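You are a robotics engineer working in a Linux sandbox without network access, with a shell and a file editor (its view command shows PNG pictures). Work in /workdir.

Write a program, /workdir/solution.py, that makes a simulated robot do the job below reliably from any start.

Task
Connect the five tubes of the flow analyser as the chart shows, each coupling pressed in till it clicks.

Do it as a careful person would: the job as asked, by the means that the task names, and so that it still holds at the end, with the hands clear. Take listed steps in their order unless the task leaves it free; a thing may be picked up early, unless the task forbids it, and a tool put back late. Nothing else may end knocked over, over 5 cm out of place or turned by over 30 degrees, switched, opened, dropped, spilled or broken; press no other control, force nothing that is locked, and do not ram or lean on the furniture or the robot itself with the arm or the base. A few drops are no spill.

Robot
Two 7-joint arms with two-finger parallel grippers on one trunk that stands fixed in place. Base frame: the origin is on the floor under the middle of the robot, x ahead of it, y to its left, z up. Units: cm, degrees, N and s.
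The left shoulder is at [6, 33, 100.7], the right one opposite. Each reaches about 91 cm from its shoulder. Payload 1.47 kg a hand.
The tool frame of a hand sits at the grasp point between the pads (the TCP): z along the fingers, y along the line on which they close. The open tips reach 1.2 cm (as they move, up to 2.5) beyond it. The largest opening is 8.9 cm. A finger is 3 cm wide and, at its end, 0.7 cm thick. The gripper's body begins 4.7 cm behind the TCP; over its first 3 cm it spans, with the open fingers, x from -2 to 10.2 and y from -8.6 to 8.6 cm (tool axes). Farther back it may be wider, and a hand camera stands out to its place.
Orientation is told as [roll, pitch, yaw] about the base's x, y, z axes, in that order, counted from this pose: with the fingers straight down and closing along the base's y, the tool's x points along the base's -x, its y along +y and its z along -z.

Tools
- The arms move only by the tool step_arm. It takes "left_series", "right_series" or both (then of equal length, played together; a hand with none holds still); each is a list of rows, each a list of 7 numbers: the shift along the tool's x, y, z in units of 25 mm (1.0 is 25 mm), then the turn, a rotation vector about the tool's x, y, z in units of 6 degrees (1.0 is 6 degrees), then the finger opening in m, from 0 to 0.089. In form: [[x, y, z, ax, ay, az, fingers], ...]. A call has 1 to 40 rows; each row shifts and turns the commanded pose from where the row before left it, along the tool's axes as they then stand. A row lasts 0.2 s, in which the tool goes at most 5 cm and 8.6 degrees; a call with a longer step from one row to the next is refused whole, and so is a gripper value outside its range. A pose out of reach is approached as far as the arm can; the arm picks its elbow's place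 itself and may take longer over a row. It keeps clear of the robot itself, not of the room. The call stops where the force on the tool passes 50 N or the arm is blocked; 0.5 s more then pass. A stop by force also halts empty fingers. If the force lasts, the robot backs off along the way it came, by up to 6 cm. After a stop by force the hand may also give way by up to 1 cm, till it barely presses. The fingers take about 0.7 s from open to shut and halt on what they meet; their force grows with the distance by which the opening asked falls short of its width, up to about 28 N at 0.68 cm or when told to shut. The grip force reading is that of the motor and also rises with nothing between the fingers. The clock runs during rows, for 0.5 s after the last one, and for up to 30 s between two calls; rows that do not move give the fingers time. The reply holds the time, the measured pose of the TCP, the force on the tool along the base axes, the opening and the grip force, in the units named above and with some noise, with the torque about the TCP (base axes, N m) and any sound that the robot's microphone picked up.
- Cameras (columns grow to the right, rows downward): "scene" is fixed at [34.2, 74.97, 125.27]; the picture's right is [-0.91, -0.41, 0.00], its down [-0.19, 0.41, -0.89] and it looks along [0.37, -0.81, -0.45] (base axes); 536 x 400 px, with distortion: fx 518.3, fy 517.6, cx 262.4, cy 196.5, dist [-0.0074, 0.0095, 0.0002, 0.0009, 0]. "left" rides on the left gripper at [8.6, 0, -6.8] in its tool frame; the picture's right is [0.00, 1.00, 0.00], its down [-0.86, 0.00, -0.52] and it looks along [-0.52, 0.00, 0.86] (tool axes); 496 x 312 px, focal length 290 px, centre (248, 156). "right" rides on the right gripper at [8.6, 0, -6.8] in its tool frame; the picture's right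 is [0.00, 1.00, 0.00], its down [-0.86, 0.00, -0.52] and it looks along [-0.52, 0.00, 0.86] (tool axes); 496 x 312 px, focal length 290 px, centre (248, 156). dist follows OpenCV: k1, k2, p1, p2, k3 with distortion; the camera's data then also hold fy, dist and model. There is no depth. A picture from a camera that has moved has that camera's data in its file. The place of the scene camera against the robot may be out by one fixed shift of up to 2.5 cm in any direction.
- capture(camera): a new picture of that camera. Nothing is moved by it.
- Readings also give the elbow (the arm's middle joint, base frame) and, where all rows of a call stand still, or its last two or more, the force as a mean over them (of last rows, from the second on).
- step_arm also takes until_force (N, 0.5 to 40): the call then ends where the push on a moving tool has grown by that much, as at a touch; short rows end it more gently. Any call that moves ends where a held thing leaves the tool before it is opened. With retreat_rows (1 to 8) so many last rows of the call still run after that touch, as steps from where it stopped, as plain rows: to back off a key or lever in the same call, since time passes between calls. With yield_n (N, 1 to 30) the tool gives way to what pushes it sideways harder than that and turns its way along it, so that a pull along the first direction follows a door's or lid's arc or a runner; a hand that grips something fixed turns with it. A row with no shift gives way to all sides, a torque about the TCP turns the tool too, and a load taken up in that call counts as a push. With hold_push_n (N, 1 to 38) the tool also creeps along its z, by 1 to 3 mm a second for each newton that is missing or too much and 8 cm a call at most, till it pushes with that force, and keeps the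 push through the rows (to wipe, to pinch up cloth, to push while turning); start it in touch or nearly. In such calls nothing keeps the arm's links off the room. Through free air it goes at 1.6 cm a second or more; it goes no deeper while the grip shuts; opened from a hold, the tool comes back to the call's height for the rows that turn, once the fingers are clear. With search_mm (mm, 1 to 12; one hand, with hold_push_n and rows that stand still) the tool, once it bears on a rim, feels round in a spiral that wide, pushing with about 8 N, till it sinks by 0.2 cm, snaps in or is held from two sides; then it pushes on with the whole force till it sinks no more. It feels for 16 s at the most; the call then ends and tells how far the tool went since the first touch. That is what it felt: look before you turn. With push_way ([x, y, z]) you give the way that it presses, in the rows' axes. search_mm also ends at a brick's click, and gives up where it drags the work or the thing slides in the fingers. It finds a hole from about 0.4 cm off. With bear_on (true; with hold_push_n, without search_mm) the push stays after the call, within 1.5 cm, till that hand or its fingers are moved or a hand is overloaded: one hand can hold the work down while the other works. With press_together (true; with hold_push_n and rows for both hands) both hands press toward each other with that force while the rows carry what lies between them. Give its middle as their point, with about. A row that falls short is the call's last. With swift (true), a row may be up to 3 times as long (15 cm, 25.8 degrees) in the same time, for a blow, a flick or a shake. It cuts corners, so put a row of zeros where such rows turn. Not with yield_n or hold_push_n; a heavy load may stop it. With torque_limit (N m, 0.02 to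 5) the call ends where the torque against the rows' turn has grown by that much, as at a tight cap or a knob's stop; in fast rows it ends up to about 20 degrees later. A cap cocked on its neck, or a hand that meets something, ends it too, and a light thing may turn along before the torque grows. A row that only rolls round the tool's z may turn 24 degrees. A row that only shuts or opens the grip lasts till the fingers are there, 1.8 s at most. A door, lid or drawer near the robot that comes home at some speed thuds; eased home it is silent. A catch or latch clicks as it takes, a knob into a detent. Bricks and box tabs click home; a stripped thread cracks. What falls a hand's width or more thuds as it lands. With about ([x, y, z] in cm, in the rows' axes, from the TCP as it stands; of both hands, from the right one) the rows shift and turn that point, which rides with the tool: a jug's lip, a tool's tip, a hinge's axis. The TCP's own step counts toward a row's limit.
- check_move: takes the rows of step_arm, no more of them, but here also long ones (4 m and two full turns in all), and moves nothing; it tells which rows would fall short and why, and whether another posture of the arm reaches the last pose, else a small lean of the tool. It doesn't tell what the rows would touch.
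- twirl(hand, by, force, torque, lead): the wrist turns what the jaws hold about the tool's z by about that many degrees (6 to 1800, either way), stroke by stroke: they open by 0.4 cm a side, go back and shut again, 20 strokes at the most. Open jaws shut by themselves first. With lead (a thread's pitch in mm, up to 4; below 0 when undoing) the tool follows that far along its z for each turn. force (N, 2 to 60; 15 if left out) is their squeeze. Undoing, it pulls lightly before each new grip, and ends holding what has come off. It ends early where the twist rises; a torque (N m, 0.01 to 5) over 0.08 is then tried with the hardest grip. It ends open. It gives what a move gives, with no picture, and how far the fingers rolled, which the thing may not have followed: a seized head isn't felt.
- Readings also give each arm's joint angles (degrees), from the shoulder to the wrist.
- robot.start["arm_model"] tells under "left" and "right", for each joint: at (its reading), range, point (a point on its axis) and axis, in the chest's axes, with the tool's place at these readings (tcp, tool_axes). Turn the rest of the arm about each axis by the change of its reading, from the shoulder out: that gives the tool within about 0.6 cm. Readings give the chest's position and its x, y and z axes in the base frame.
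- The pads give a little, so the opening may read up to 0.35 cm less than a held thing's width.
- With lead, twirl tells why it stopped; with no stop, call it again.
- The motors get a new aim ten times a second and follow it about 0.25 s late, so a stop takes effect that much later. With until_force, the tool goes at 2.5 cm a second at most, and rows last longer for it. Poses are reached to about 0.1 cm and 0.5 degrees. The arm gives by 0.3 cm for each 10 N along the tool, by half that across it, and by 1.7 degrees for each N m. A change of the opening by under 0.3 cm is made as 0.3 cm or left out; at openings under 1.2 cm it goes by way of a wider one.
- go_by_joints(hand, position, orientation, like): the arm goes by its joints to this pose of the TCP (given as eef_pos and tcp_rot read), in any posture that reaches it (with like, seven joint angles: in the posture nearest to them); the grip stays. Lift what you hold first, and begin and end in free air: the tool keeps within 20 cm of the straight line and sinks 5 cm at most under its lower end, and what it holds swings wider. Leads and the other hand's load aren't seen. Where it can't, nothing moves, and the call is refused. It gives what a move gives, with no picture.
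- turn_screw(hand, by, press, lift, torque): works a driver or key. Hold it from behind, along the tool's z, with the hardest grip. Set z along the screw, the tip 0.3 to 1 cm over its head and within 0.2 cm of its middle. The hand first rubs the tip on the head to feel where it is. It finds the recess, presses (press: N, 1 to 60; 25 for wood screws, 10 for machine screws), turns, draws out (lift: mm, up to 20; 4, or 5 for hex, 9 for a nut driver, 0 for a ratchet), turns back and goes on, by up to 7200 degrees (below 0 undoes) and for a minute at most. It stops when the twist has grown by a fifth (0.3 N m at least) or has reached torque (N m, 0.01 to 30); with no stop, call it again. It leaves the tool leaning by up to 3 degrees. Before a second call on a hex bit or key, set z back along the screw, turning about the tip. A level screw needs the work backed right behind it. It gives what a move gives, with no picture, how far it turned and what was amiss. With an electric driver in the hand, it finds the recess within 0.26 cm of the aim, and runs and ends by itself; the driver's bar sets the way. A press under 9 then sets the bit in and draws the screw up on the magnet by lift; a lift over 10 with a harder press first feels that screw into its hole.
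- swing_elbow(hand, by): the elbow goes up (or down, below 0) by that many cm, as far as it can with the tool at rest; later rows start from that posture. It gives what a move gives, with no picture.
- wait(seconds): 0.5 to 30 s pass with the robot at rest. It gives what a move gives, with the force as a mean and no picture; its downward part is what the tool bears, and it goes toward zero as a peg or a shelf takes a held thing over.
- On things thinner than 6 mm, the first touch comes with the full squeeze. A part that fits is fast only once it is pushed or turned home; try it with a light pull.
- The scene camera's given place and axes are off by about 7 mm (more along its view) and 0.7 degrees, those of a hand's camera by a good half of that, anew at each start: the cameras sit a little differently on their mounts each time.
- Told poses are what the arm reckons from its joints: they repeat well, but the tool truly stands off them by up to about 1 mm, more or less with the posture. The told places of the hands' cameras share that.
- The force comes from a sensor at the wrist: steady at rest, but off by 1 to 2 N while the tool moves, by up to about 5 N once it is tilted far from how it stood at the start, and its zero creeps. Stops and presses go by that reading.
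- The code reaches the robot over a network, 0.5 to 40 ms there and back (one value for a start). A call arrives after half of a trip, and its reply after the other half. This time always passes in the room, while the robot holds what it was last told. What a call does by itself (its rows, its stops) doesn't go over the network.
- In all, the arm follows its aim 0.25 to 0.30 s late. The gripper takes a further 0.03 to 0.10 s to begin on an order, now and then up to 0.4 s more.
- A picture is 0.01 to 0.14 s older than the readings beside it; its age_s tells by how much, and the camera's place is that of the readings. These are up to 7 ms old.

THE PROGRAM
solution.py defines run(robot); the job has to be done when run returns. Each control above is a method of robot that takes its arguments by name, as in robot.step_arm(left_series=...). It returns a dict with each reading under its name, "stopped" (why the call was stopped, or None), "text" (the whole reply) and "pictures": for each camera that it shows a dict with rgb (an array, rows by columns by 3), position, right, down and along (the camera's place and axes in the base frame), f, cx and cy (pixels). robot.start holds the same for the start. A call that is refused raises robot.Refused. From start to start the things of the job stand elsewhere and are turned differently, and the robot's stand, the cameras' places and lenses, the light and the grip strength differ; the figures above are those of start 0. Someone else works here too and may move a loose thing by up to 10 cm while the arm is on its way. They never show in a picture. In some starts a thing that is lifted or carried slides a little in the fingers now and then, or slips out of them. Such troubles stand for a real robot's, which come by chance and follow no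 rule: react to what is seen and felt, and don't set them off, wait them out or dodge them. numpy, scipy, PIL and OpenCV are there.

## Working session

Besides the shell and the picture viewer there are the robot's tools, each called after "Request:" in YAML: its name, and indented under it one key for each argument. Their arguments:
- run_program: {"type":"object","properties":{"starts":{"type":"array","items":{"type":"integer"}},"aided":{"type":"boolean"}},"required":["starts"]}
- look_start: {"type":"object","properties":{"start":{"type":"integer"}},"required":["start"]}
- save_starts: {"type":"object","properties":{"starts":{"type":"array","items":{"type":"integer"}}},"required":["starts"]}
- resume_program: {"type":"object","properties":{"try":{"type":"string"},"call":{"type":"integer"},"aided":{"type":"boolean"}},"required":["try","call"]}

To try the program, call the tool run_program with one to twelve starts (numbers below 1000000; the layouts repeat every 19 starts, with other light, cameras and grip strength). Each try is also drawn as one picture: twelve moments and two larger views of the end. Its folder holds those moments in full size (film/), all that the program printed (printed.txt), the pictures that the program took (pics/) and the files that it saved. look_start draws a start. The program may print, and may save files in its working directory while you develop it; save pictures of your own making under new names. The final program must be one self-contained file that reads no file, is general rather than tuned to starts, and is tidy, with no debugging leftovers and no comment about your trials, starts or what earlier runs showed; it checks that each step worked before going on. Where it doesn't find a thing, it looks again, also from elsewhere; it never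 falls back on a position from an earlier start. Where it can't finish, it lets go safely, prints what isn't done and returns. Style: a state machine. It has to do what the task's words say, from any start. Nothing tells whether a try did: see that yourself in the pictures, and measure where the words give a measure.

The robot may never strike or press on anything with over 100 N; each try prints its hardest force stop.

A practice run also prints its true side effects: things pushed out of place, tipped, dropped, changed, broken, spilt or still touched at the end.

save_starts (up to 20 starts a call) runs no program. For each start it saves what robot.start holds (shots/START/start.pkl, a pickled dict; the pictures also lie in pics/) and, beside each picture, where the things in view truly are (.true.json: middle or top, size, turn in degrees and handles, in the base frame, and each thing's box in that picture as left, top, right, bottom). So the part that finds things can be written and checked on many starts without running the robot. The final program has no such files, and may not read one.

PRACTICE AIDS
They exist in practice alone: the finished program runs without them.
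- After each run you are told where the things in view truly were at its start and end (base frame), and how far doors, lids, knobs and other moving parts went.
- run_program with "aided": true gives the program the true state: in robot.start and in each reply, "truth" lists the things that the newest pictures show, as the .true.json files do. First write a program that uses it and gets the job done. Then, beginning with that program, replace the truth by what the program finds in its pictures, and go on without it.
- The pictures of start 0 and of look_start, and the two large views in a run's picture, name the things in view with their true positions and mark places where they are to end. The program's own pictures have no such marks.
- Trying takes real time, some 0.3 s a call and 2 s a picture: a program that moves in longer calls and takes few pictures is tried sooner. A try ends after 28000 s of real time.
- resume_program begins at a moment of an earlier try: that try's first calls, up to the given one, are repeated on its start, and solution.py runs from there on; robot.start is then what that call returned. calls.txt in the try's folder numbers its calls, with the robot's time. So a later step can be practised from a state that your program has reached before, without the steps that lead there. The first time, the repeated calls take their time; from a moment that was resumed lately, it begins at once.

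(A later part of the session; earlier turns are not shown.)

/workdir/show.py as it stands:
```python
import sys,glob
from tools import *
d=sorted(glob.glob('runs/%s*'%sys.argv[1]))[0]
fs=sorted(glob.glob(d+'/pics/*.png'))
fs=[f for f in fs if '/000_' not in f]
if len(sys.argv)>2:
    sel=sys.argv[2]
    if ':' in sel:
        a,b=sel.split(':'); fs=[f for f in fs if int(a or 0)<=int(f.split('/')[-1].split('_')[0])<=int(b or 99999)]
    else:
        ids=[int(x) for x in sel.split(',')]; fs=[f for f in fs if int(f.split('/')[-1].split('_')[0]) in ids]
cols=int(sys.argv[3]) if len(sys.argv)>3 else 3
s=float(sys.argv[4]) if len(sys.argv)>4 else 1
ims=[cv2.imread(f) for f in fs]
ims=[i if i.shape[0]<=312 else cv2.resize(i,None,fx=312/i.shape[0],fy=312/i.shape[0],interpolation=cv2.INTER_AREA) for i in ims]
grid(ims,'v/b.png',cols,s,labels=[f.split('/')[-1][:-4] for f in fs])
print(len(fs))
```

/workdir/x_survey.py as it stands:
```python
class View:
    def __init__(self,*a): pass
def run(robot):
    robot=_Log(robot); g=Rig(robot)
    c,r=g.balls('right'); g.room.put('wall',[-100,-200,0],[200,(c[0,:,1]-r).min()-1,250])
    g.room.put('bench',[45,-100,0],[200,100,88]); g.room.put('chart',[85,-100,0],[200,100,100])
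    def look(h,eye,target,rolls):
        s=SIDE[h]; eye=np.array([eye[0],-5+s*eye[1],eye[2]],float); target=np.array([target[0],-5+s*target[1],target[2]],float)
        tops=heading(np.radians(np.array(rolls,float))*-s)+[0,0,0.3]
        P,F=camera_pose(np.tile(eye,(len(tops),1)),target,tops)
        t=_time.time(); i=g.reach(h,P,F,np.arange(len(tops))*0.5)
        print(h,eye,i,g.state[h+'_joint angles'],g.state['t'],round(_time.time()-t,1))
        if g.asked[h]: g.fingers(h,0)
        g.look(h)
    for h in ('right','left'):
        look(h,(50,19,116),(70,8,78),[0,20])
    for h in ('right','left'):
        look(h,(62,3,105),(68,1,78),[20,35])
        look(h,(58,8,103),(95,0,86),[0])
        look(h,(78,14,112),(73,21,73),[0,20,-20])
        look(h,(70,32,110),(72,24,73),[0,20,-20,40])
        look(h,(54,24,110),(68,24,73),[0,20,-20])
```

Request:
run_program:
  starts: [19,26]
  aided: true

```text
start 19: the program ran to its end; ended at 28 s after 23 calls; force stops 0; side effects: none; picture: runs/012_start19/film.png
truly, at the start (base frame, cm): red tube middle [59.0, 18.4, 73.6]; red coupling middle [59.3, 9.4, 73.8], turned 20.0 degrees; red coupling middle [71.4, 24.2, 73.8], turned 54.0 degrees; yellow tube middle [73.7, 9.9, 77.7]; yellow coupling middle [62.2, 15.8, 73.9], turned 112.0 degrees; blue tube middle [68.4, 29.1, 74.4]; blue coupling middle [60.4, 27.8, 73.7], turned -86.0 degrees; blue coupling middle [75.6, 23.6, 74.0], turned -162.0 degrees; green tube middle [71.9, -30.4, 74.5]; green coupling middle [62.7, -25.6, 73.8], turned 70.0 degrees; green coupling middle [82.5, -22.6, 73.8], turned 75.0 degrees; orange tube middle [81.9, -37.6, 76.0]; orange coupling middle [78.1, -34.5, 73.7], turned -80.0 degrees; orange coupling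 middle [84.6, -33.5, 73.7], turned 105.0 degrees
truly, at the end (base frame, cm): red tube middle [59.0, 18.4, 73.6]; red coupling middle [59.3, 9.4, 73.8], turned 20.0 degrees; red coupling middle [71.4, 24.2, 73.8], turned 54.0 degrees; yellow tube middle [73.7, 9.9, 77.7]; yellow coupling middle [62.2, 15.8, 73.9], turned 112.0 degrees; yellow coupling middle [83.7, 0.7, 73.8], turned -46.0 degrees; blue tube middle [68.4, 29.1, 74.4]; blue coupling middle [60.4, 27.8, 73.7], turned -86.0 degrees; blue coupling middle [75.6, 23.6, 74.0], turned -162.0 degrees; green tube middle [71.9, -30.4, 74.5]; green coupling middle [62.7, -25.6, 73.8], turned 70.0 degrees; green coupling middle [82.5, -22.6, 73.8], turned 75.0 degrees; orange tube middle [81.9, -37.6, 76.0]; orange coupling middle [78.1, -34.5, 73.7], turned -80.0 degrees; orange coupling middle [84.6, -33.5, 73.7], turned 105.0 degrees
right [ 50. -24. 116.] 1 [-13.1, -31.0, 27.4, 148.5, 104.9, 18.3, -93.9] 2.9 2.4
left [ 50.  14. 116.] 0 [80.6, -33.6, -48.7, 142.7, -102.2, 33.5, 109.0] 10.1 5.0
right [ 62.  -8. 105.] None [-13.0, -31.0, 27.4, 148.4, 104.9, 18.3, -93.9] 11.6 0.0
right [ 58. -13. 103.] None [-13.0, -31.0, 27.4, 148.4, 104.9, 18.3, -93.9] 11.6 0.0
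right [ 78. -19. 112.] 0 [15.6, 25.4, -0.5, 81.7, -20.7, 53.8, 25.7] 14.9 2.2
right [ 70. -37. 110.] 0 [44.7, 10.6, -51.3, 115.7, 47.0, 31.1, -39.1] 17.1 1.6
right [ 54. -29. 110.] 1 [-18.4, -18.0, 27.5, 145.1, 93.5, 8.9, -98.6] 19.4 1.7
left [ 62.  -2. 105.] None [80.6, -33.6, -48.7, 142.7, -102.2, 33.5, 109.0] 19.4 0.0
left [ 58.   3. 103.] None [80.6, -33.6, -48.7, 142.7, -102.2, 33.5, 109.0] 19.4 0.0
   [17] posture off [ 8.  0. -8. -0.  0. -0.  0.]
left [ 78.   9. 112.] 0 [7.1, 36.8, 27.9, 66.5, -40.6, 67.5, 40.4] 22.7 2.5
left [ 70.  27. 110.] 0 [-22.2, 7.4, 29.5, 119.1, 14.8, 19.4, -6.5] 24.7 1.5
left [ 54.  19. 110.] 0 [36.8, -14.5, -22.5, 142.2, -92.5, 15.0, 97.5] 27.6 2.0

start 26: the program ran to its end; ended at 28 s after 24 calls; force stops 0; side effects: none; picture: runs/012_start26/film.png
truly, at the start (base frame, cm): red tube middle [81.5, 7.6, 75.6]; red coupling middle [77.0, 8.8, 73.7], turned -125.0 degrees; red coupling middle [87.6, 13.3, 74.2], turned -49.0 degrees; yellow tube middle [70.0, 5.7, 74.1]; yellow coupling middle [82.6, -0.2, 73.7], turned -158.0 degrees; yellow coupling middle [54.7, 5.7, 73.8], turned -158.0 degrees; blue tube middle [59.2, 20.1, 73.5]; blue coupling middle [64.0, 19.2, 73.8], turned 58.0 degrees; blue coupling middle [69.0, 19.7, 73.8], turned 35.0 degrees; green tube middle [65.4, -52.3, 76.2]; green coupling middle [63.5, -49.2, 73.7], turned -101.0 degrees; green coupling middle [70.1, -48.5, 73.7], turned 112.0 degrees; orange tube middle [67.9, -38.9, 75.1]; orange coupling middle [80.7, -32.3, 74.0], turned -164.0 degrees; orange coupling middle [54.6, -40.0, 74.0], turned -158.0 degrees
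truly, at the end (base frame, cm): red tube middle [81.5, 7.6, 75.6]; red coupling middle [77.0, 8.8, 73.7], turned -125.0 degrees; red coupling middle [87.6, 13.3, 74.2], turned -49.0 degrees; yellow tube middle [70.0, 5.7, 74.1]; yellow coupling middle [82.6, -0.2, 73.7], turned -158.0 degrees; yellow coupling middle [54.7, 5.7, 73.8], turned -158.0 degrees; blue tube middle [59.2, 20.1, 73.5]; blue coupling middle [64.0, 19.2, 73.8], turned 58.0 degrees; blue coupling middle [69.0, 19.7, 73.8], turned 35.0 degrees; green tube middle [65.4, -52.3, 76.2]; green coupling middle [63.5, -49.2, 73.7], turned -101.0 degrees; green coupling middle [70.1, -48.5, 73.7], turned 112.0 degrees; orange tube middle [67.9, -38.9, 75.1]; orange coupling middle [80.7, -32.3, 74.0], turned -164.0 degrees; orange coupling middle [54.6, -40.0, 74.0], turned -158.0 degrees
right [ 50. -24. 116.] 0 [16.7, -26.2, 6.4, 159.0, 29.9, -14.0, -5.5] 4.6 3.2
left [ 50.  14. 116.] 0 [80.1, -33.4, -48.3, 142.7, -102.5, 33.1, 109.5] 11.8 4.5
right [ 62.  -8. 105.] None [16.6, -26.2, 6.5, 159.0, 29.9, -14.0, -5.5] 13.4 0.0
right [ 58. -13. 103.] None [16.6, -26.2, 6.5, 159.0, 29.9, -14.0, -5.5] 13.4 0.0
right [ 78. -19. 112.] 0 [-5.3, 28.0, 27.6, 80.4, -36.0, 58.5, 33.1] 15.8 1.7
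right [ 70. -37. 110.] 0 [-32.9, 7.2, 29.8, 118.1, 27.4, 24.0, -26.3] 17.8 1.4
   [14] posture off [-3. -0.  1.  0. -7.  0.  6.]
right [ 54. -29. 110.] 0 [-15.4, -17.8, 21.9, 157.9, 2.4, -12.8, 6.3] 19.4 1.3
left [ 62.  -2. 105.] None [80.0, -33.4, -48.3, 142.7, -102.5, 33.1, 109.4] 19.4 0.0
left [ 58.   3. 103.] None [80.0, -33.4, -48.3, 142.7, -102.5, 33.1, 109.4] 19.4 0.0
   [18] posture off [ 7.  0. -7. -0.  0. -0.  0.]
left [ 78.   9. 112.] 0 [7.3, 36.9, 27.6, 66.1, -40.4, 67.8, 40.3] 22.6 2.8
left [ 70.  27. 110.] 0 [-22.3, 7.3, 29.8, 119.4, 14.3, 19.1, -5.7] 25.3 2.0
left [ 54.  19. 110.] 0 [37.0, -14.5, -22.4, 142.0, -90.5, 15.5, 95.8] 28.1 2.2
```

```bash
cd /workdir; python3 show.py 012_start26 : 4; ls runs/012_start26; cat runs/012_start26/calls.txt
```

```text
12
calls.txt
film
film.png
log.pkl
pics
printed.txt
solution.py
1 2.5 s go_by_joints
2 4.6 s go_by_joints
3 6.2 s step_arm
4 6.2 s capture
5 11.8 s go_by_joints
6 13.4 s step_arm
7 13.4 s capture
8 13.4 s capture
9 13.4 s capture
10 15.8 s go_by_joints
11 15.8 s capture
12 17.8 s go_by_joints
13 17.8 s capture
14 19.4 s go_by_joints
15 19.4 s capture
16 19.4 s capture
17 19.4 s capture
18 20.9 s go_by_joints
19 22.6 s go_by_joints
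20 22.6 s capture
21 25.3 s go_by_joints
22 25.3 s capture
23 28.1 s go_by_joints
24 28.1 s capture
```

View /workdir/v/b.png

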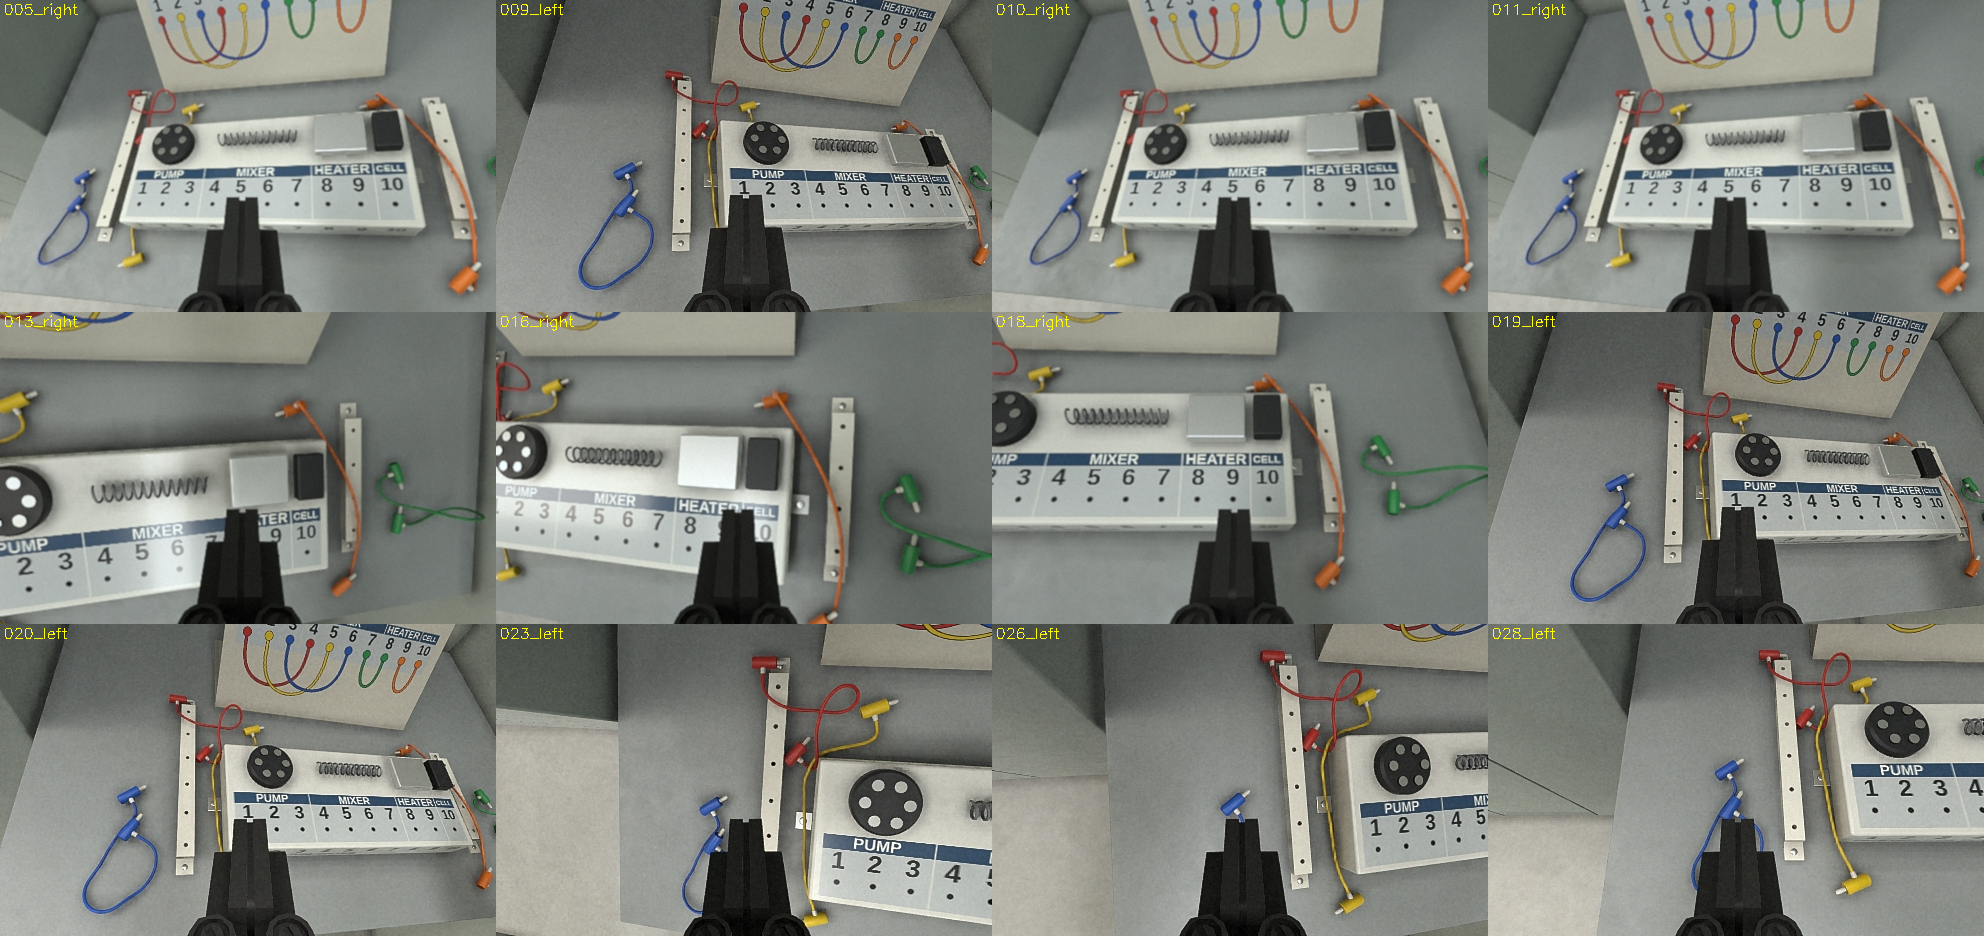

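```bash
cd /workdir; python3 - <<'E'
s=open('x_survey.py').read()
i=s.index("    for h in ('right','left'):\n        look(h,(50")
s=s[:i]+'''    for h in ('right','left'):
        look(h,(64,17,119),(68,9,78),[0,20,-20])
    for h in ('right','left'):
        look(h,(67,3,106),(65,2,78),[35,20])
        look(h,(72,8,113),(95,2,88),[0])
        look(h,(78,14,112),(74,20,73),[0,20,-20])
        look(h,(74,32,111),(72,25,73),[20,0,-20,40])
        look(h,(58,28,111),(62,23,73),[0,20,-20])
'''
open('x_survey.py','w').write(s)
E
cat src/00_head.py src/10_math.py src/20_arm.py src/30_rig.py dev.py x_survey.py > solution.py
```

```text
(no output)
```

Request:
run_program:
  starts: [38,39,40,41,42,43]
  aided: true

```text
start 38: the program ran to its end; ended at 34 s after 27 calls; force stops 0; side effects: none; picture: runs/013_start38/film.png
truly, at the start (base frame, cm): red tube middle [59.0, 18.4, 73.6]; red coupling middle [59.3, 9.4, 73.8], turned 20.0 degrees; red coupling middle [71.4, 24.2, 73.8], turned 54.0 degrees; yellow tube middle [73.7, 9.9, 77.7]; yellow coupling middle [62.2, 15.8, 73.9], turned 112.0 degrees; blue tube middle [68.4, 29.1, 74.4]; blue coupling middle [60.4, 27.8, 73.7], turned -86.0 degrees; blue coupling middle [75.6, 23.6, 74.0], turned -162.0 degrees; green tube middle [71.9, -30.4, 74.5]; green coupling middle [62.7, -25.6, 73.8], turned 70.0 degrees; green coupling middle [82.5, -22.6, 73.8], turned 75.0 degrees; orange tube middle [81.9, -37.6, 76.0]; orange coupling middle [78.1, -34.5, 73.7], turned -80.0 degrees; orange coupling middle [84.6, -33.5, 73.7], turned 105.0 degrees
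truly, at the end (base frame, cm): red tube middle [59.0, 18.4, 73.6]; red coupling middle [59.3, 9.4, 73.8], turned 20.0 degrees; red coupling middle [71.4, 24.2, 73.8], turned 54.0 degrees; yellow tube middle [73.7, 9.9, 77.7]; yellow coupling middle [62.2, 15.8, 73.9], turned 112.0 degrees; yellow coupling middle [83.7, 0.7, 73.8], turned -46.0 degrees; blue tube middle [68.4, 29.1, 74.4]; blue coupling middle [60.4, 27.8, 73.7], turned -86.0 degrees; blue coupling middle [75.6, 23.6, 74.0], turned -162.0 degrees; green tube middle [71.9, -30.4, 74.5]; green coupling middle [62.7, -25.6, 73.8], turned 70.0 degrees; green coupling middle [82.5, -22.6, 73.8], turned 75.0 degrees; orange tube middle [81.9, -37.6, 76.0]; orange coupling middle [78.1, -34.5, 73.7], turned -80.0 degrees
right [ 64. -22. 119.] 0 [-16.1, -9.2, 27.6, 122.5, 15.2, 27.8, 2.3] 3.7 2.6
left [ 64.  12. 119.] 0 [46.0, -2.5, -22.6, 116.6, -10.5, 27.7, 31.3] 9.7 2.8
right [ 67.  -8. 106.] 0 [-9.6, 14.6, 31.1, 113.5, 9.4, 27.2, -23.6] 12.5 0.9
right [ 72. -13. 113.] 0 [8.7, 35.8, 25.8, 100.2, 42.8, -40.5, -32.5] 14.7 1.5
right [ 78. -19. 112.] 0 [15.5, 24.8, -0.9, 83.3, -19.5, 51.0, 25.2] 17.3 1.8
right [ 74. -37. 111.] 2 [21.5, 14.3, -24.8, 102.9, 11.8, 37.7, 10.4] 18.7 1.2
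right [ 58. -33. 111.] 0 [-25.9, -18.6, 27.2, 142.2, 41.4, 21.0, -31.6] 21.6 2.3
left [ 67.  -2. 106.] 0 [30.4, 20.0, -1.7, 103.3, 15.4, 29.1, -17.9] 23.4 1.2
left [ 72.   3. 113.] 0 [4.8, 33.9, 28.5, 88.1, -122.6, 30.9, 127.8] 27.0 2.6
left [ 78.   9. 112.] 0 [4.7, 36.1, 30.2, 69.0, -41.5, 64.5, 41.4] 29.5 1.7
left [ 74.  27. 111.] 0 [-26.2, 16.7, 30.2, 102.9, 20.7, 36.9, -33.2] 31.8 1.5
left [ 58.  23. 111.] 0 [11.7, -14.6, 1.0, 142.8, -2.8, 13.9, 15.6] 33.5 1.7

start 39: the program ran to its end; ended at 28 s after 24 calls; force stops 0; side effects: none; picture: runs/013_start39/film.png
truly, at the start (base frame, cm): red tube middle [69.8, 25.2, 75.1]; red coupling middle [56.0, 26.3, 73.8], turned 159.0 degrees; red coupling middle [80.7, 24.0, 73.8], turned 77.0 degrees; yellow tube middle [82.1, 28.5, 74.4]; yellow coupling middle [80.0, 18.8, 73.7], turned 82.0 degrees; yellow coupling middle [91.1, 29.9, 73.8], turned 76.0 degrees; blue tube middle [70.4, 27.7, 75.4]; blue coupling middle [64.0, 33.6, 73.7], turned 26.0 degrees; blue coupling middle [70.5, 33.3, 73.7], turned 18.0 degrees; green tube middle [70.1, -27.2, 75.0]; green coupling middle [80.1, -33.9, 73.8], turned -101.0 degrees; green coupling middle [57.9, -25.6, 73.8], turned 127.0 degrees; orange tube middle [69.9, -23.9, 74.5]; orange coupling middle [81.7, -14.9, 73.7], turned 171.0 degrees; orange coupling middle [55.5, -32.3, 73.8], turned -123.0 degrees
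truly, at the end (base frame, cm): red tube middle [69.8, 25.2, 75.1]; red coupling middle [56.0, 26.3, 73.8], turned 159.0 degrees; red coupling middle [80.7, 24.0, 73.8], turned 77.0 degrees; yellow tube middle [82.1, 28.5, 74.4]; yellow coupling middle [80.0, 18.8, 73.7], turned 82.0 degrees; yellow coupling middle [91.1, 29.9, 73.8], turned 76.0 degrees; blue tube middle [70.4, 27.7, 75.4]; blue coupling middle [64.0, 33.6, 73.7], turned 26.0 degrees; blue coupling middle [70.5, 33.3, 73.7], turned 18.0 degrees; green tube middle [70.1, -27.2, 75.0]; green coupling middle [80.1, -33.9, 73.8], turned -101.0 degrees; green coupling middle [57.9, -25.6, 73.8], turned 127.0 degrees; orange tube middle [69.9, -23.9, 74.5]; orange coupling middle [81.7, -14.9, 73.7], turned 171.0 degrees; orange coupling middle [55.5, -32.3, 73.8], turned -123.0 degrees; tubing chart middle [98.1, -1.1, 86.3], turned -80.0 degrees
right [ 64. -22. 119.] None [30.5, -4.6, 0.1, 109.2, 0.0, 75.4, -149.4] 0.0 0.0
   [3] posture off [-9.  1.  9. -0.  2.  0. -1.]
left [ 64.  12. 119.] 0 [70.0, -3.2, -46.2, 116.2, -13.0, 28.4, 32.9] 5.8 3.2
right [ 67.  -8. 106.] 0 [38.1, 13.6, -19.3, 111.8, 30.8, 31.6, -38.0] 10.2 2.3
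right [ 72. -13. 113.] 0 [8.9, 35.5, 25.6, 100.1, 43.4, -40.2, -33.1] 12.4 1.8
right [ 78. -19. 112.] 0 [32.7, 26.1, -22.9, 84.2, -7.2, 49.0, 18.2] 15.0 2.0
right [ 74. -37. 111.] None [32.7, 26.1, -22.9, 84.2, -7.2, 49.0, 18.2] 15.0 0.0
right [ 58. -33. 111.] None [32.7, 26.1, -22.9, 84.2, -7.2, 49.0, 18.2] 15.0 0.0
left [ 67.  -2. 106.] 0 [48.5, 21.3, -21.9, 102.8, 28.6, 31.2, -26.5] 17.0 1.4
left [ 72.   3. 113.] 0 [4.5, 34.0, 28.9, 88.1, -123.0, 30.7, 128.2] 21.6 4.1
left [ 78.   9. 112.] 0 [4.9, 35.8, 29.7, 69.4, -41.2, 64.2, 41.4] 24.0 1.8
left [ 74.  27. 111.] 0 [-26.2, 16.6, 30.2, 103.1, 20.6, 36.7, -32.9] 26.2 1.6
left [ 58.  23. 111.] 0 [11.6, -14.8, 1.2, 143.1, -2.2, 13.7, 15.3] 27.9 1.3

start 40: the program ran to its end; ended at 35 s after 27 calls; force stops 0; side effects: none; picture: runs/013_start40/film.png
truly, at the start (base frame, cm): red tube middle [73.7, 4.4, 77.8]; red coupling middle [62.5, 8.7, 74.4], turned 95.0 degrees; yellow tube middle [75.2, 17.8, 73.6]; yellow coupling middle [89.4, 15.4, 73.7], turned -170.0 degrees; yellow coupling middle [62.7, 17.7, 74.1], turned 109.0 degrees; blue tube middle [76.3, 22.1, 75.3]; blue coupling middle [69.3, 28.3, 73.7], turned -62.0 degrees; blue coupling middle [74.1, 28.4, 73.7], turned -60.0 degrees; green tube middle [77.4, -30.8, 75.0]; green coupling middle [86.8, -35.4, 73.7], turned -46.0 degrees; green coupling middle [61.9, -25.5, 73.8], turned -175.0 degrees; orange tube middle [71.2, -33.2, 75.2]; orange coupling middle [71.6, -27.5, 74.0], turned -171.0 degrees; orange coupling middle [66.7, -28.7, 73.7], turned -106.0 degrees
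truly, at the end (base frame, cm): red tube middle [73.7, 4.4, 77.8]; red coupling middle [62.5, 8.7, 74.4], turned 95.0 degrees; yellow tube middle [75.2, 17.8, 73.6]; yellow coupling middle [89.4, 15.4, 73.7], turned -170.0 degrees; yellow coupling middle [62.7, 17.7, 74.1], turned 109.0 degrees; blue tube middle [76.3, 22.1, 75.3]; blue coupling middle [69.3, 28.3, 73.7], turned -62.0 degrees; blue coupling middle [74.1, 28.4, 73.7], turned -60.0 degrees; green tube middle [77.4, -30.8, 75.0]; green coupling middle [61.9, -25.5, 73.8], turned -175.0 degrees; orange tube middle [71.2, -33.2, 75.2]; orange coupling middle [71.6, -27.5, 74.0], turned -171.0 degrees; orange coupling middle [66.7, -28.7, 73.7], turned -106.0 degrees
right [ 64. -22. 119.] 0 [14.5, -8.2, -1.8, 122.7, 4.9, 27.3, 9.4] 3.7 2.6
   [4] posture off [-8.  1.  7. -0.  2. -0. -2.]
left [ 64.  12. 119.] 0 [71.5, -3.4, -47.7, 116.2, -12.8, 28.3, 32.2] 9.4 3.3
right [ 67.  -8. 106.] 0 [17.7, 12.7, 2.3, 112.7, 22.4, 29.4, -32.3] 12.7 1.6
right [ 72. -13. 113.] 0 [8.8, 35.8, 25.7, 100.0, 43.1, -40.7, -32.9] 14.9 1.7
right [ 78. -19. 112.] 0 [-6.2, 27.0, 27.6, 82.8, -35.3, 54.8, 33.2] 17.5 2.2
right [ 74. -37. 111.] 1 [17.2, 14.3, -24.7, 103.3, 31.1, 39.6, -25.9] 19.8 1.9
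right [ 58. -33. 111.] 0 [2.4, -17.0, -0.8, 144.1, 21.8, 16.4, -17.2] 21.3 1.3
left [ 67.  -2. 106.] 0 [48.4, 21.4, -21.8, 102.7, 28.8, 31.3, -26.3] 23.3 1.4
left [ 72.   3. 113.] 0 [4.8, 33.8, 28.6, 88.2, -123.0, 31.0, 128.6] 28.0 3.5
left [ 78.   9. 112.] 0 [4.9, 36.2, 29.9, 68.8, -41.6, 64.6, 41.5] 30.5 1.8
left [ 74.  27. 111.] 0 [-25.5, 16.7, 29.5, 102.6, 20.3, 37.4, -32.4] 32.7 1.8
left [ 58.  23. 111.] 0 [12.5, -14.7, 0.3, 143.1, -3.5, 13.4, 16.2] 34.6 1.4

start 41: the program ran to its end; ended at 33 s after 26 calls; force stops 0; side effects: none; picture: runs/013_start41/film.png
truly, at the start (base frame, cm): red tube middle [71.1, 14.9, 76.3]; red coupling middle [59.9, 19.3, 73.7], turned -87.0 degrees; red coupling middle [79.3, 15.1, 73.7], turned -88.0 degrees; yellow tube middle [81.8, 8.5, 73.5]; yellow coupling middle [85.5, 19.5, 73.9], turned -173.0 degrees; blue tube middle [71.8, 24.7, 75.2]; blue coupling middle [65.0, 28.0, 73.7], turned -18.0 degrees; blue coupling middle [68.9, 29.4, 73.7], turned -134.0 degrees; green tube middle [51.7, -19.7, 73.9]; green coupling middle [54.0, -13.2, 73.7], turned -76.0 degrees; green coupling middle [54.9, -22.5, 73.7], turned 51.0 degrees; orange tube middle [83.7, -36.4, 75.6]; orange coupling middle [74.8, -39.7, 73.7], turned 32.0 degrees; orange coupling middle [79.7, -39.4, 73.8], turned -124.0 degrees
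truly, at the end (base frame, cm): red tube middle [71.1, 14.9, 76.3]; red coupling middle [59.9, 19.3, 73.7], turned -87.0 degrees; red coupling middle [79.3, 15.1, 73.7], turned -88.0 degrees; yellow tube middle [81.8, 8.5, 73.5]; yellow coupling middle [85.5, 19.5, 73.9], turned -173.0 degrees; yellow coupling middle [80.5, -5.1, 73.7], turned -164.0 degrees; blue tube middle [71.8, 24.7, 75.2]; blue coupling middle [65.0, 28.0, 73.7], turned -18.0 degrees; blue coupling middle [68.9, 29.4, 73.7], turned -134.0 degrees; green tube middle [51.7, -19.7, 73.9]; green coupling middle [54.0, -13.2, 73.7], turned -76.0 degrees; green coupling middle [54.9, -22.5, 73.7], turned 51.0 degrees; orange tube middle [83.7, -36.4, 75.6]; orange coupling middle [74.8, -39.7, 73.7], turned 32.0 degrees; orange coupling middle [79.7, -39.4, 73.8], turned -124.0 degrees
right [ 64. -22. 119.] 0 [14.7, -8.2, -1.9, 123.0, 5.4, 26.7, 9.1] 3.6 3.0
left [ 64.  12. 119.] 0 [44.6, -2.5, -21.2, 116.3, -10.3, 28.1, 30.8] 9.3 3.1
right [ 67.  -8. 106.] 0 [18.0, 12.8, 2.1, 112.6, 22.3, 29.5, -32.0] 12.4 1.3
right [ 72. -13. 113.] 0 [9.1, 35.7, 25.2, 100.2, 42.9, -40.6, -32.4] 14.6 1.9
right [ 78. -19. 112.] 0 [-6.2, 26.8, 27.5, 83.0, -35.1, 54.5, 33.2] 17.2 2.3
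right [ 74. -37. 111.] 1 [17.5, 14.5, -25.2, 103.1, 31.5, 40.0, -26.1] 19.3 1.6
right [ 58. -33. 111.] 0 [2.6, -16.9, -1.1, 143.9, 21.4, 16.6, -17.0] 21.0 1.4
left [ 67.  -2. 106.] 0 [30.2, 20.0, -1.5, 103.3, 15.2, 29.2, -17.7] 22.8 1.2
left [ 72.   3. 113.] 0 [5.0, 33.8, 28.3, 88.1, -122.5, 30.9, 127.9] 26.4 2.7
left [ 78.   9. 112.] 0 [4.8, 35.8, 29.6, 69.3, -41.1, 64.2, 41.3] 28.9 1.8
left [ 74.  27. 111.] 0 [-25.3, 16.5, 29.0, 102.9, 21.4, 37.1, -33.8] 31.1 1.8
left [ 58.  23. 111.] 0 [12.4, -14.8, 0.3, 143.0, -3.0, 13.8, 15.7] 32.9 1.4

start 42: the program ran to its end; ended at 32 s after 26 calls; force stops 0; side effects: none; picture: runs/013_start42/film.png
truly, at the start (base frame, cm): red tube middle [74.0, 19.2, 74.4]; red coupling middle [62.6, 18.0, 73.8], turned -46.0 degrees; red coupling middle [84.4, 17.2, 73.8], turned 170.0 degrees; yellow tube middle [79.1, 15.8, 75.3]; yellow coupling middle [69.7, 18.7, 73.8], turned -66.0 degrees; yellow coupling middle [86.1, 11.3, 73.8], turned 109.0 degrees; blue tube middle [69.4, 36.9, 74.4]; blue coupling middle [70.9, 29.4, 73.7], turned 95.0 degrees; blue coupling middle [75.0, 30.0, 73.7], turned -30.0 degrees; green tube middle [57.2, -25.6, 73.7]; green coupling middle [62.1, -20.8, 73.7], turned 88.0 degrees; green coupling middle [65.1, -31.8, 74.2], turned 32.0 degrees; orange tube middle [75.7, -37.5, 74.7]; orange coupling middle [83.3, -38.3, 73.7], turned -161.0 degrees
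truly, at the end (base frame, cm): red tube middle [74.0, 19.2, 74.4]; red coupling middle [62.6, 18.0, 73.8], turned -46.0 degrees; red coupling middle [84.4, 17.2, 73.8], turned 170.0 degrees; yellow tube middle [79.1, 15.8, 75.3]; yellow coupling middle [69.7, 18.7, 73.8], turned -66.0 degrees; yellow coupling middle [86.1, 11.3, 73.8], turned 109.0 degrees; blue tube middle [69.4, 36.9, 74.4]; blue coupling middle [70.9, 29.4, 73.7], turned 95.0 degrees; blue coupling middle [75.0, 30.0, 73.7], turned -30.0 degrees; green tube middle [57.2, -25.6, 73.7]; green coupling middle [62.1, -20.8, 73.7], turned 88.0 degrees; green coupling middle [65.1, -31.8, 74.2], turned 32.0 degrees; orange tube middle [75.7, -37.5, 74.7]; orange coupling middle [79.9, -39.1, 73.7], turned 69.0 degrees; orange coupling middle [83.3, -38.3, 73.7], turned -161.0 degrees
right [ 64. -22. 119.] 0 [38.8, -9.2, -25.4, 122.9, -1.9, 27.1, 14.2] 3.8 3.1
left [ 64.  12. 119.] 0 [43.6, -2.5, -20.2, 116.4, -10.2, 28.0, 30.8] 8.2 2.6
right [ 67.  -8. 106.] 0 [20.3, 12.8, -0.4, 112.5, 23.2, 29.8, -32.8] 11.5 1.3
right [ 72. -13. 113.] 0 [8.8, 35.6, 25.6, 100.3, 43.0, -40.5, -33.0] 13.7 1.6
right [ 78. -19. 112.] 0 [-6.8, 26.9, 28.2, 83.2, -35.3, 54.4, 33.3] 16.3 2.3
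right [ 74. -37. 111.] 1 [-6.0, 13.1, 0.7, 103.8, 22.3, 37.6, -20.6] 18.3 1.4
right [ 58. -33. 111.] 0 [2.3, -17.0, -0.7, 144.0, 21.6, 16.4, -17.2] 19.9 1.2
left [ 67.  -2. 106.] 0 [29.8, 19.9, -1.0, 103.6, 15.5, 28.9, -18.0] 21.6 1.3
left [ 72.   3. 113.] 0 [4.9, 33.9, 28.5, 88.1, -122.6, 31.0, 128.2] 25.3 2.7
left [ 78.   9. 112.] 0 [5.0, 36.1, 29.6, 68.8, -41.0, 64.5, 41.0] 27.8 1.9
left [ 74.  27. 111.] 0 [-25.6, 16.7, 29.5, 102.5, 20.6, 37.5, -32.9] 30.0 1.8
left [ 58.  23. 111.] 0 [12.3, -14.8, 0.4, 143.0, -2.3, 14.0, 15.3] 31.8 1.4

start 43: the program ran to its end; ended at 32 s after 26 calls; force stops 0; side effects: none; picture: runs/013_start43/film.png
truly, at the start (base frame, cm): red tube middle [76.7, 20.2, 74.4]; red coupling middle [88.3, 24.4, 73.7], turned -108.0 degrees; red coupling middle [64.8, 13.5, 74.0], turned -75.0 degrees; yellow tube middle [75.3, 19.2, 74.5]; yellow coupling middle [74.5, 25.0, 73.8], turned -21.0 degrees; yellow coupling middle [79.3, 22.9, 73.8], turned -41.0 degrees; blue tube middle [67.2, 28.5, 75.3]; blue coupling middle [65.5, 24.9, 73.8], turned -46.0 degrees; blue coupling middle [69.2, 24.8, 73.8], turned 20.0 degrees; green tube middle [69.6, -19.9, 78.0]; green coupling middle [56.9, -17.9, 73.9], turned 119.0 degrees; green coupling middle [82.2, -25.6, 73.8], turned -64.0 degrees; orange tube middle [72.6, -49.9, 73.6]; orange coupling middle [73.7, -43.1, 73.7], turned 176.0 degrees; orange coupling middle [78.1, -44.8, 73.8], turned 118.0 degrees
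truly, at the end (base frame, cm): red tube middle [76.7, 20.2, 74.4]; red coupling middle [88.3, 24.4, 73.7], turned -108.0 degrees; red coupling middle [64.8, 13.5, 74.0], turned -75.0 degrees; yellow tube middle [75.3, 19.2, 74.5]; yellow coupling middle [74.5, 25.0, 73.8], turned -21.0 degrees; yellow coupling middle [79.3, 22.9, 73.8], turned -41.0 degrees; blue tube middle [67.2, 28.5, 75.3]; blue coupling middle [65.5, 24.9, 73.8], turned -46.0 degrees; blue coupling middle [69.2, 24.8, 73.8], turned 20.0 degrees; green tube middle [69.6, -19.9, 78.0]; green coupling middle [56.9, -17.9, 73.9], turned 119.0 degrees; green coupling middle [82.2, -25.6, 73.8], turned -64.0 degrees; orange tube middle [72.6, -49.9, 73.6]; orange coupling middle [73.7, -43.1, 73.7], turned 176.0 degrees; orange coupling middle [78.1, -44.8, 73.8], turned 118.0 degrees
right [ 64. -22. 119.] 0 [40.1, -9.3, -26.5, 123.0, -3.3, 27.0, 15.3] 3.7 2.3
left [ 64.  12. 119.] 0 [50.8, -2.5, -27.2, 116.2, -10.7, 28.2, 31.3] 8.2 2.0
right [ 67.  -8. 106.] 0 [21.0, 12.7, -1.0, 112.6, 24.1, 29.6, -33.5] 11.5 1.3
right [ 72. -13. 113.] 0 [8.6, 35.7, 25.9, 100.0, 43.3, -40.4, -33.4] 13.7 1.5
right [ 78. -19. 112.] 0 [-6.3, 27.0, 27.6, 82.9, -34.8, 54.6, 33.1] 16.3 2.2
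right [ 74. -37. 111.] 1 [-32.0, 14.6, 29.4, 104.5, 10.5, 35.7, -12.9] 18.0 1.2
right [ 58. -33. 111.] 0 [25.4, -18.8, -25.2, 144.9, -0.4, 14.9, -0.7] 20.0 1.4
left [ 67.  -2. 106.] 0 [30.5, 20.0, -1.8, 103.3, 15.6, 29.4, -17.9] 21.7 1.2
left [ 72.   3. 113.] 0 [4.7, 33.8, 28.6, 88.2, -123.1, 30.7, 128.6] 25.4 2.7
left [ 78.   9. 112.] 0 [4.7, 35.8, 29.8, 69.4, -41.5, 64.1, 41.3] 27.9 1.6
left [ 74.  27. 111.] 0 [-25.6, 16.6, 29.5, 102.8, 20.8, 37.1, -33.0] 30.1 2.2
left [ 58.  23. 111.] 0 [12.1, -14.7, 0.8, 143.1, -2.4, 13.6, 15.4] 32.0 1.6
```

```bash
cd /workdir; cat >> dev.py <<'E'
import builtins as _bi
_out = [None]
def print(*a):
    if _out[0] is None: _out[0] = open('debug.txt', 'w')
    _bi.print(*a, file=_out[0], flush=True)
E
cat src/00_head.py src/10_math.py src/20_arm.py src/30_rig.py dev.py x_survey.py > solution.py
```

```text
(no output)
```

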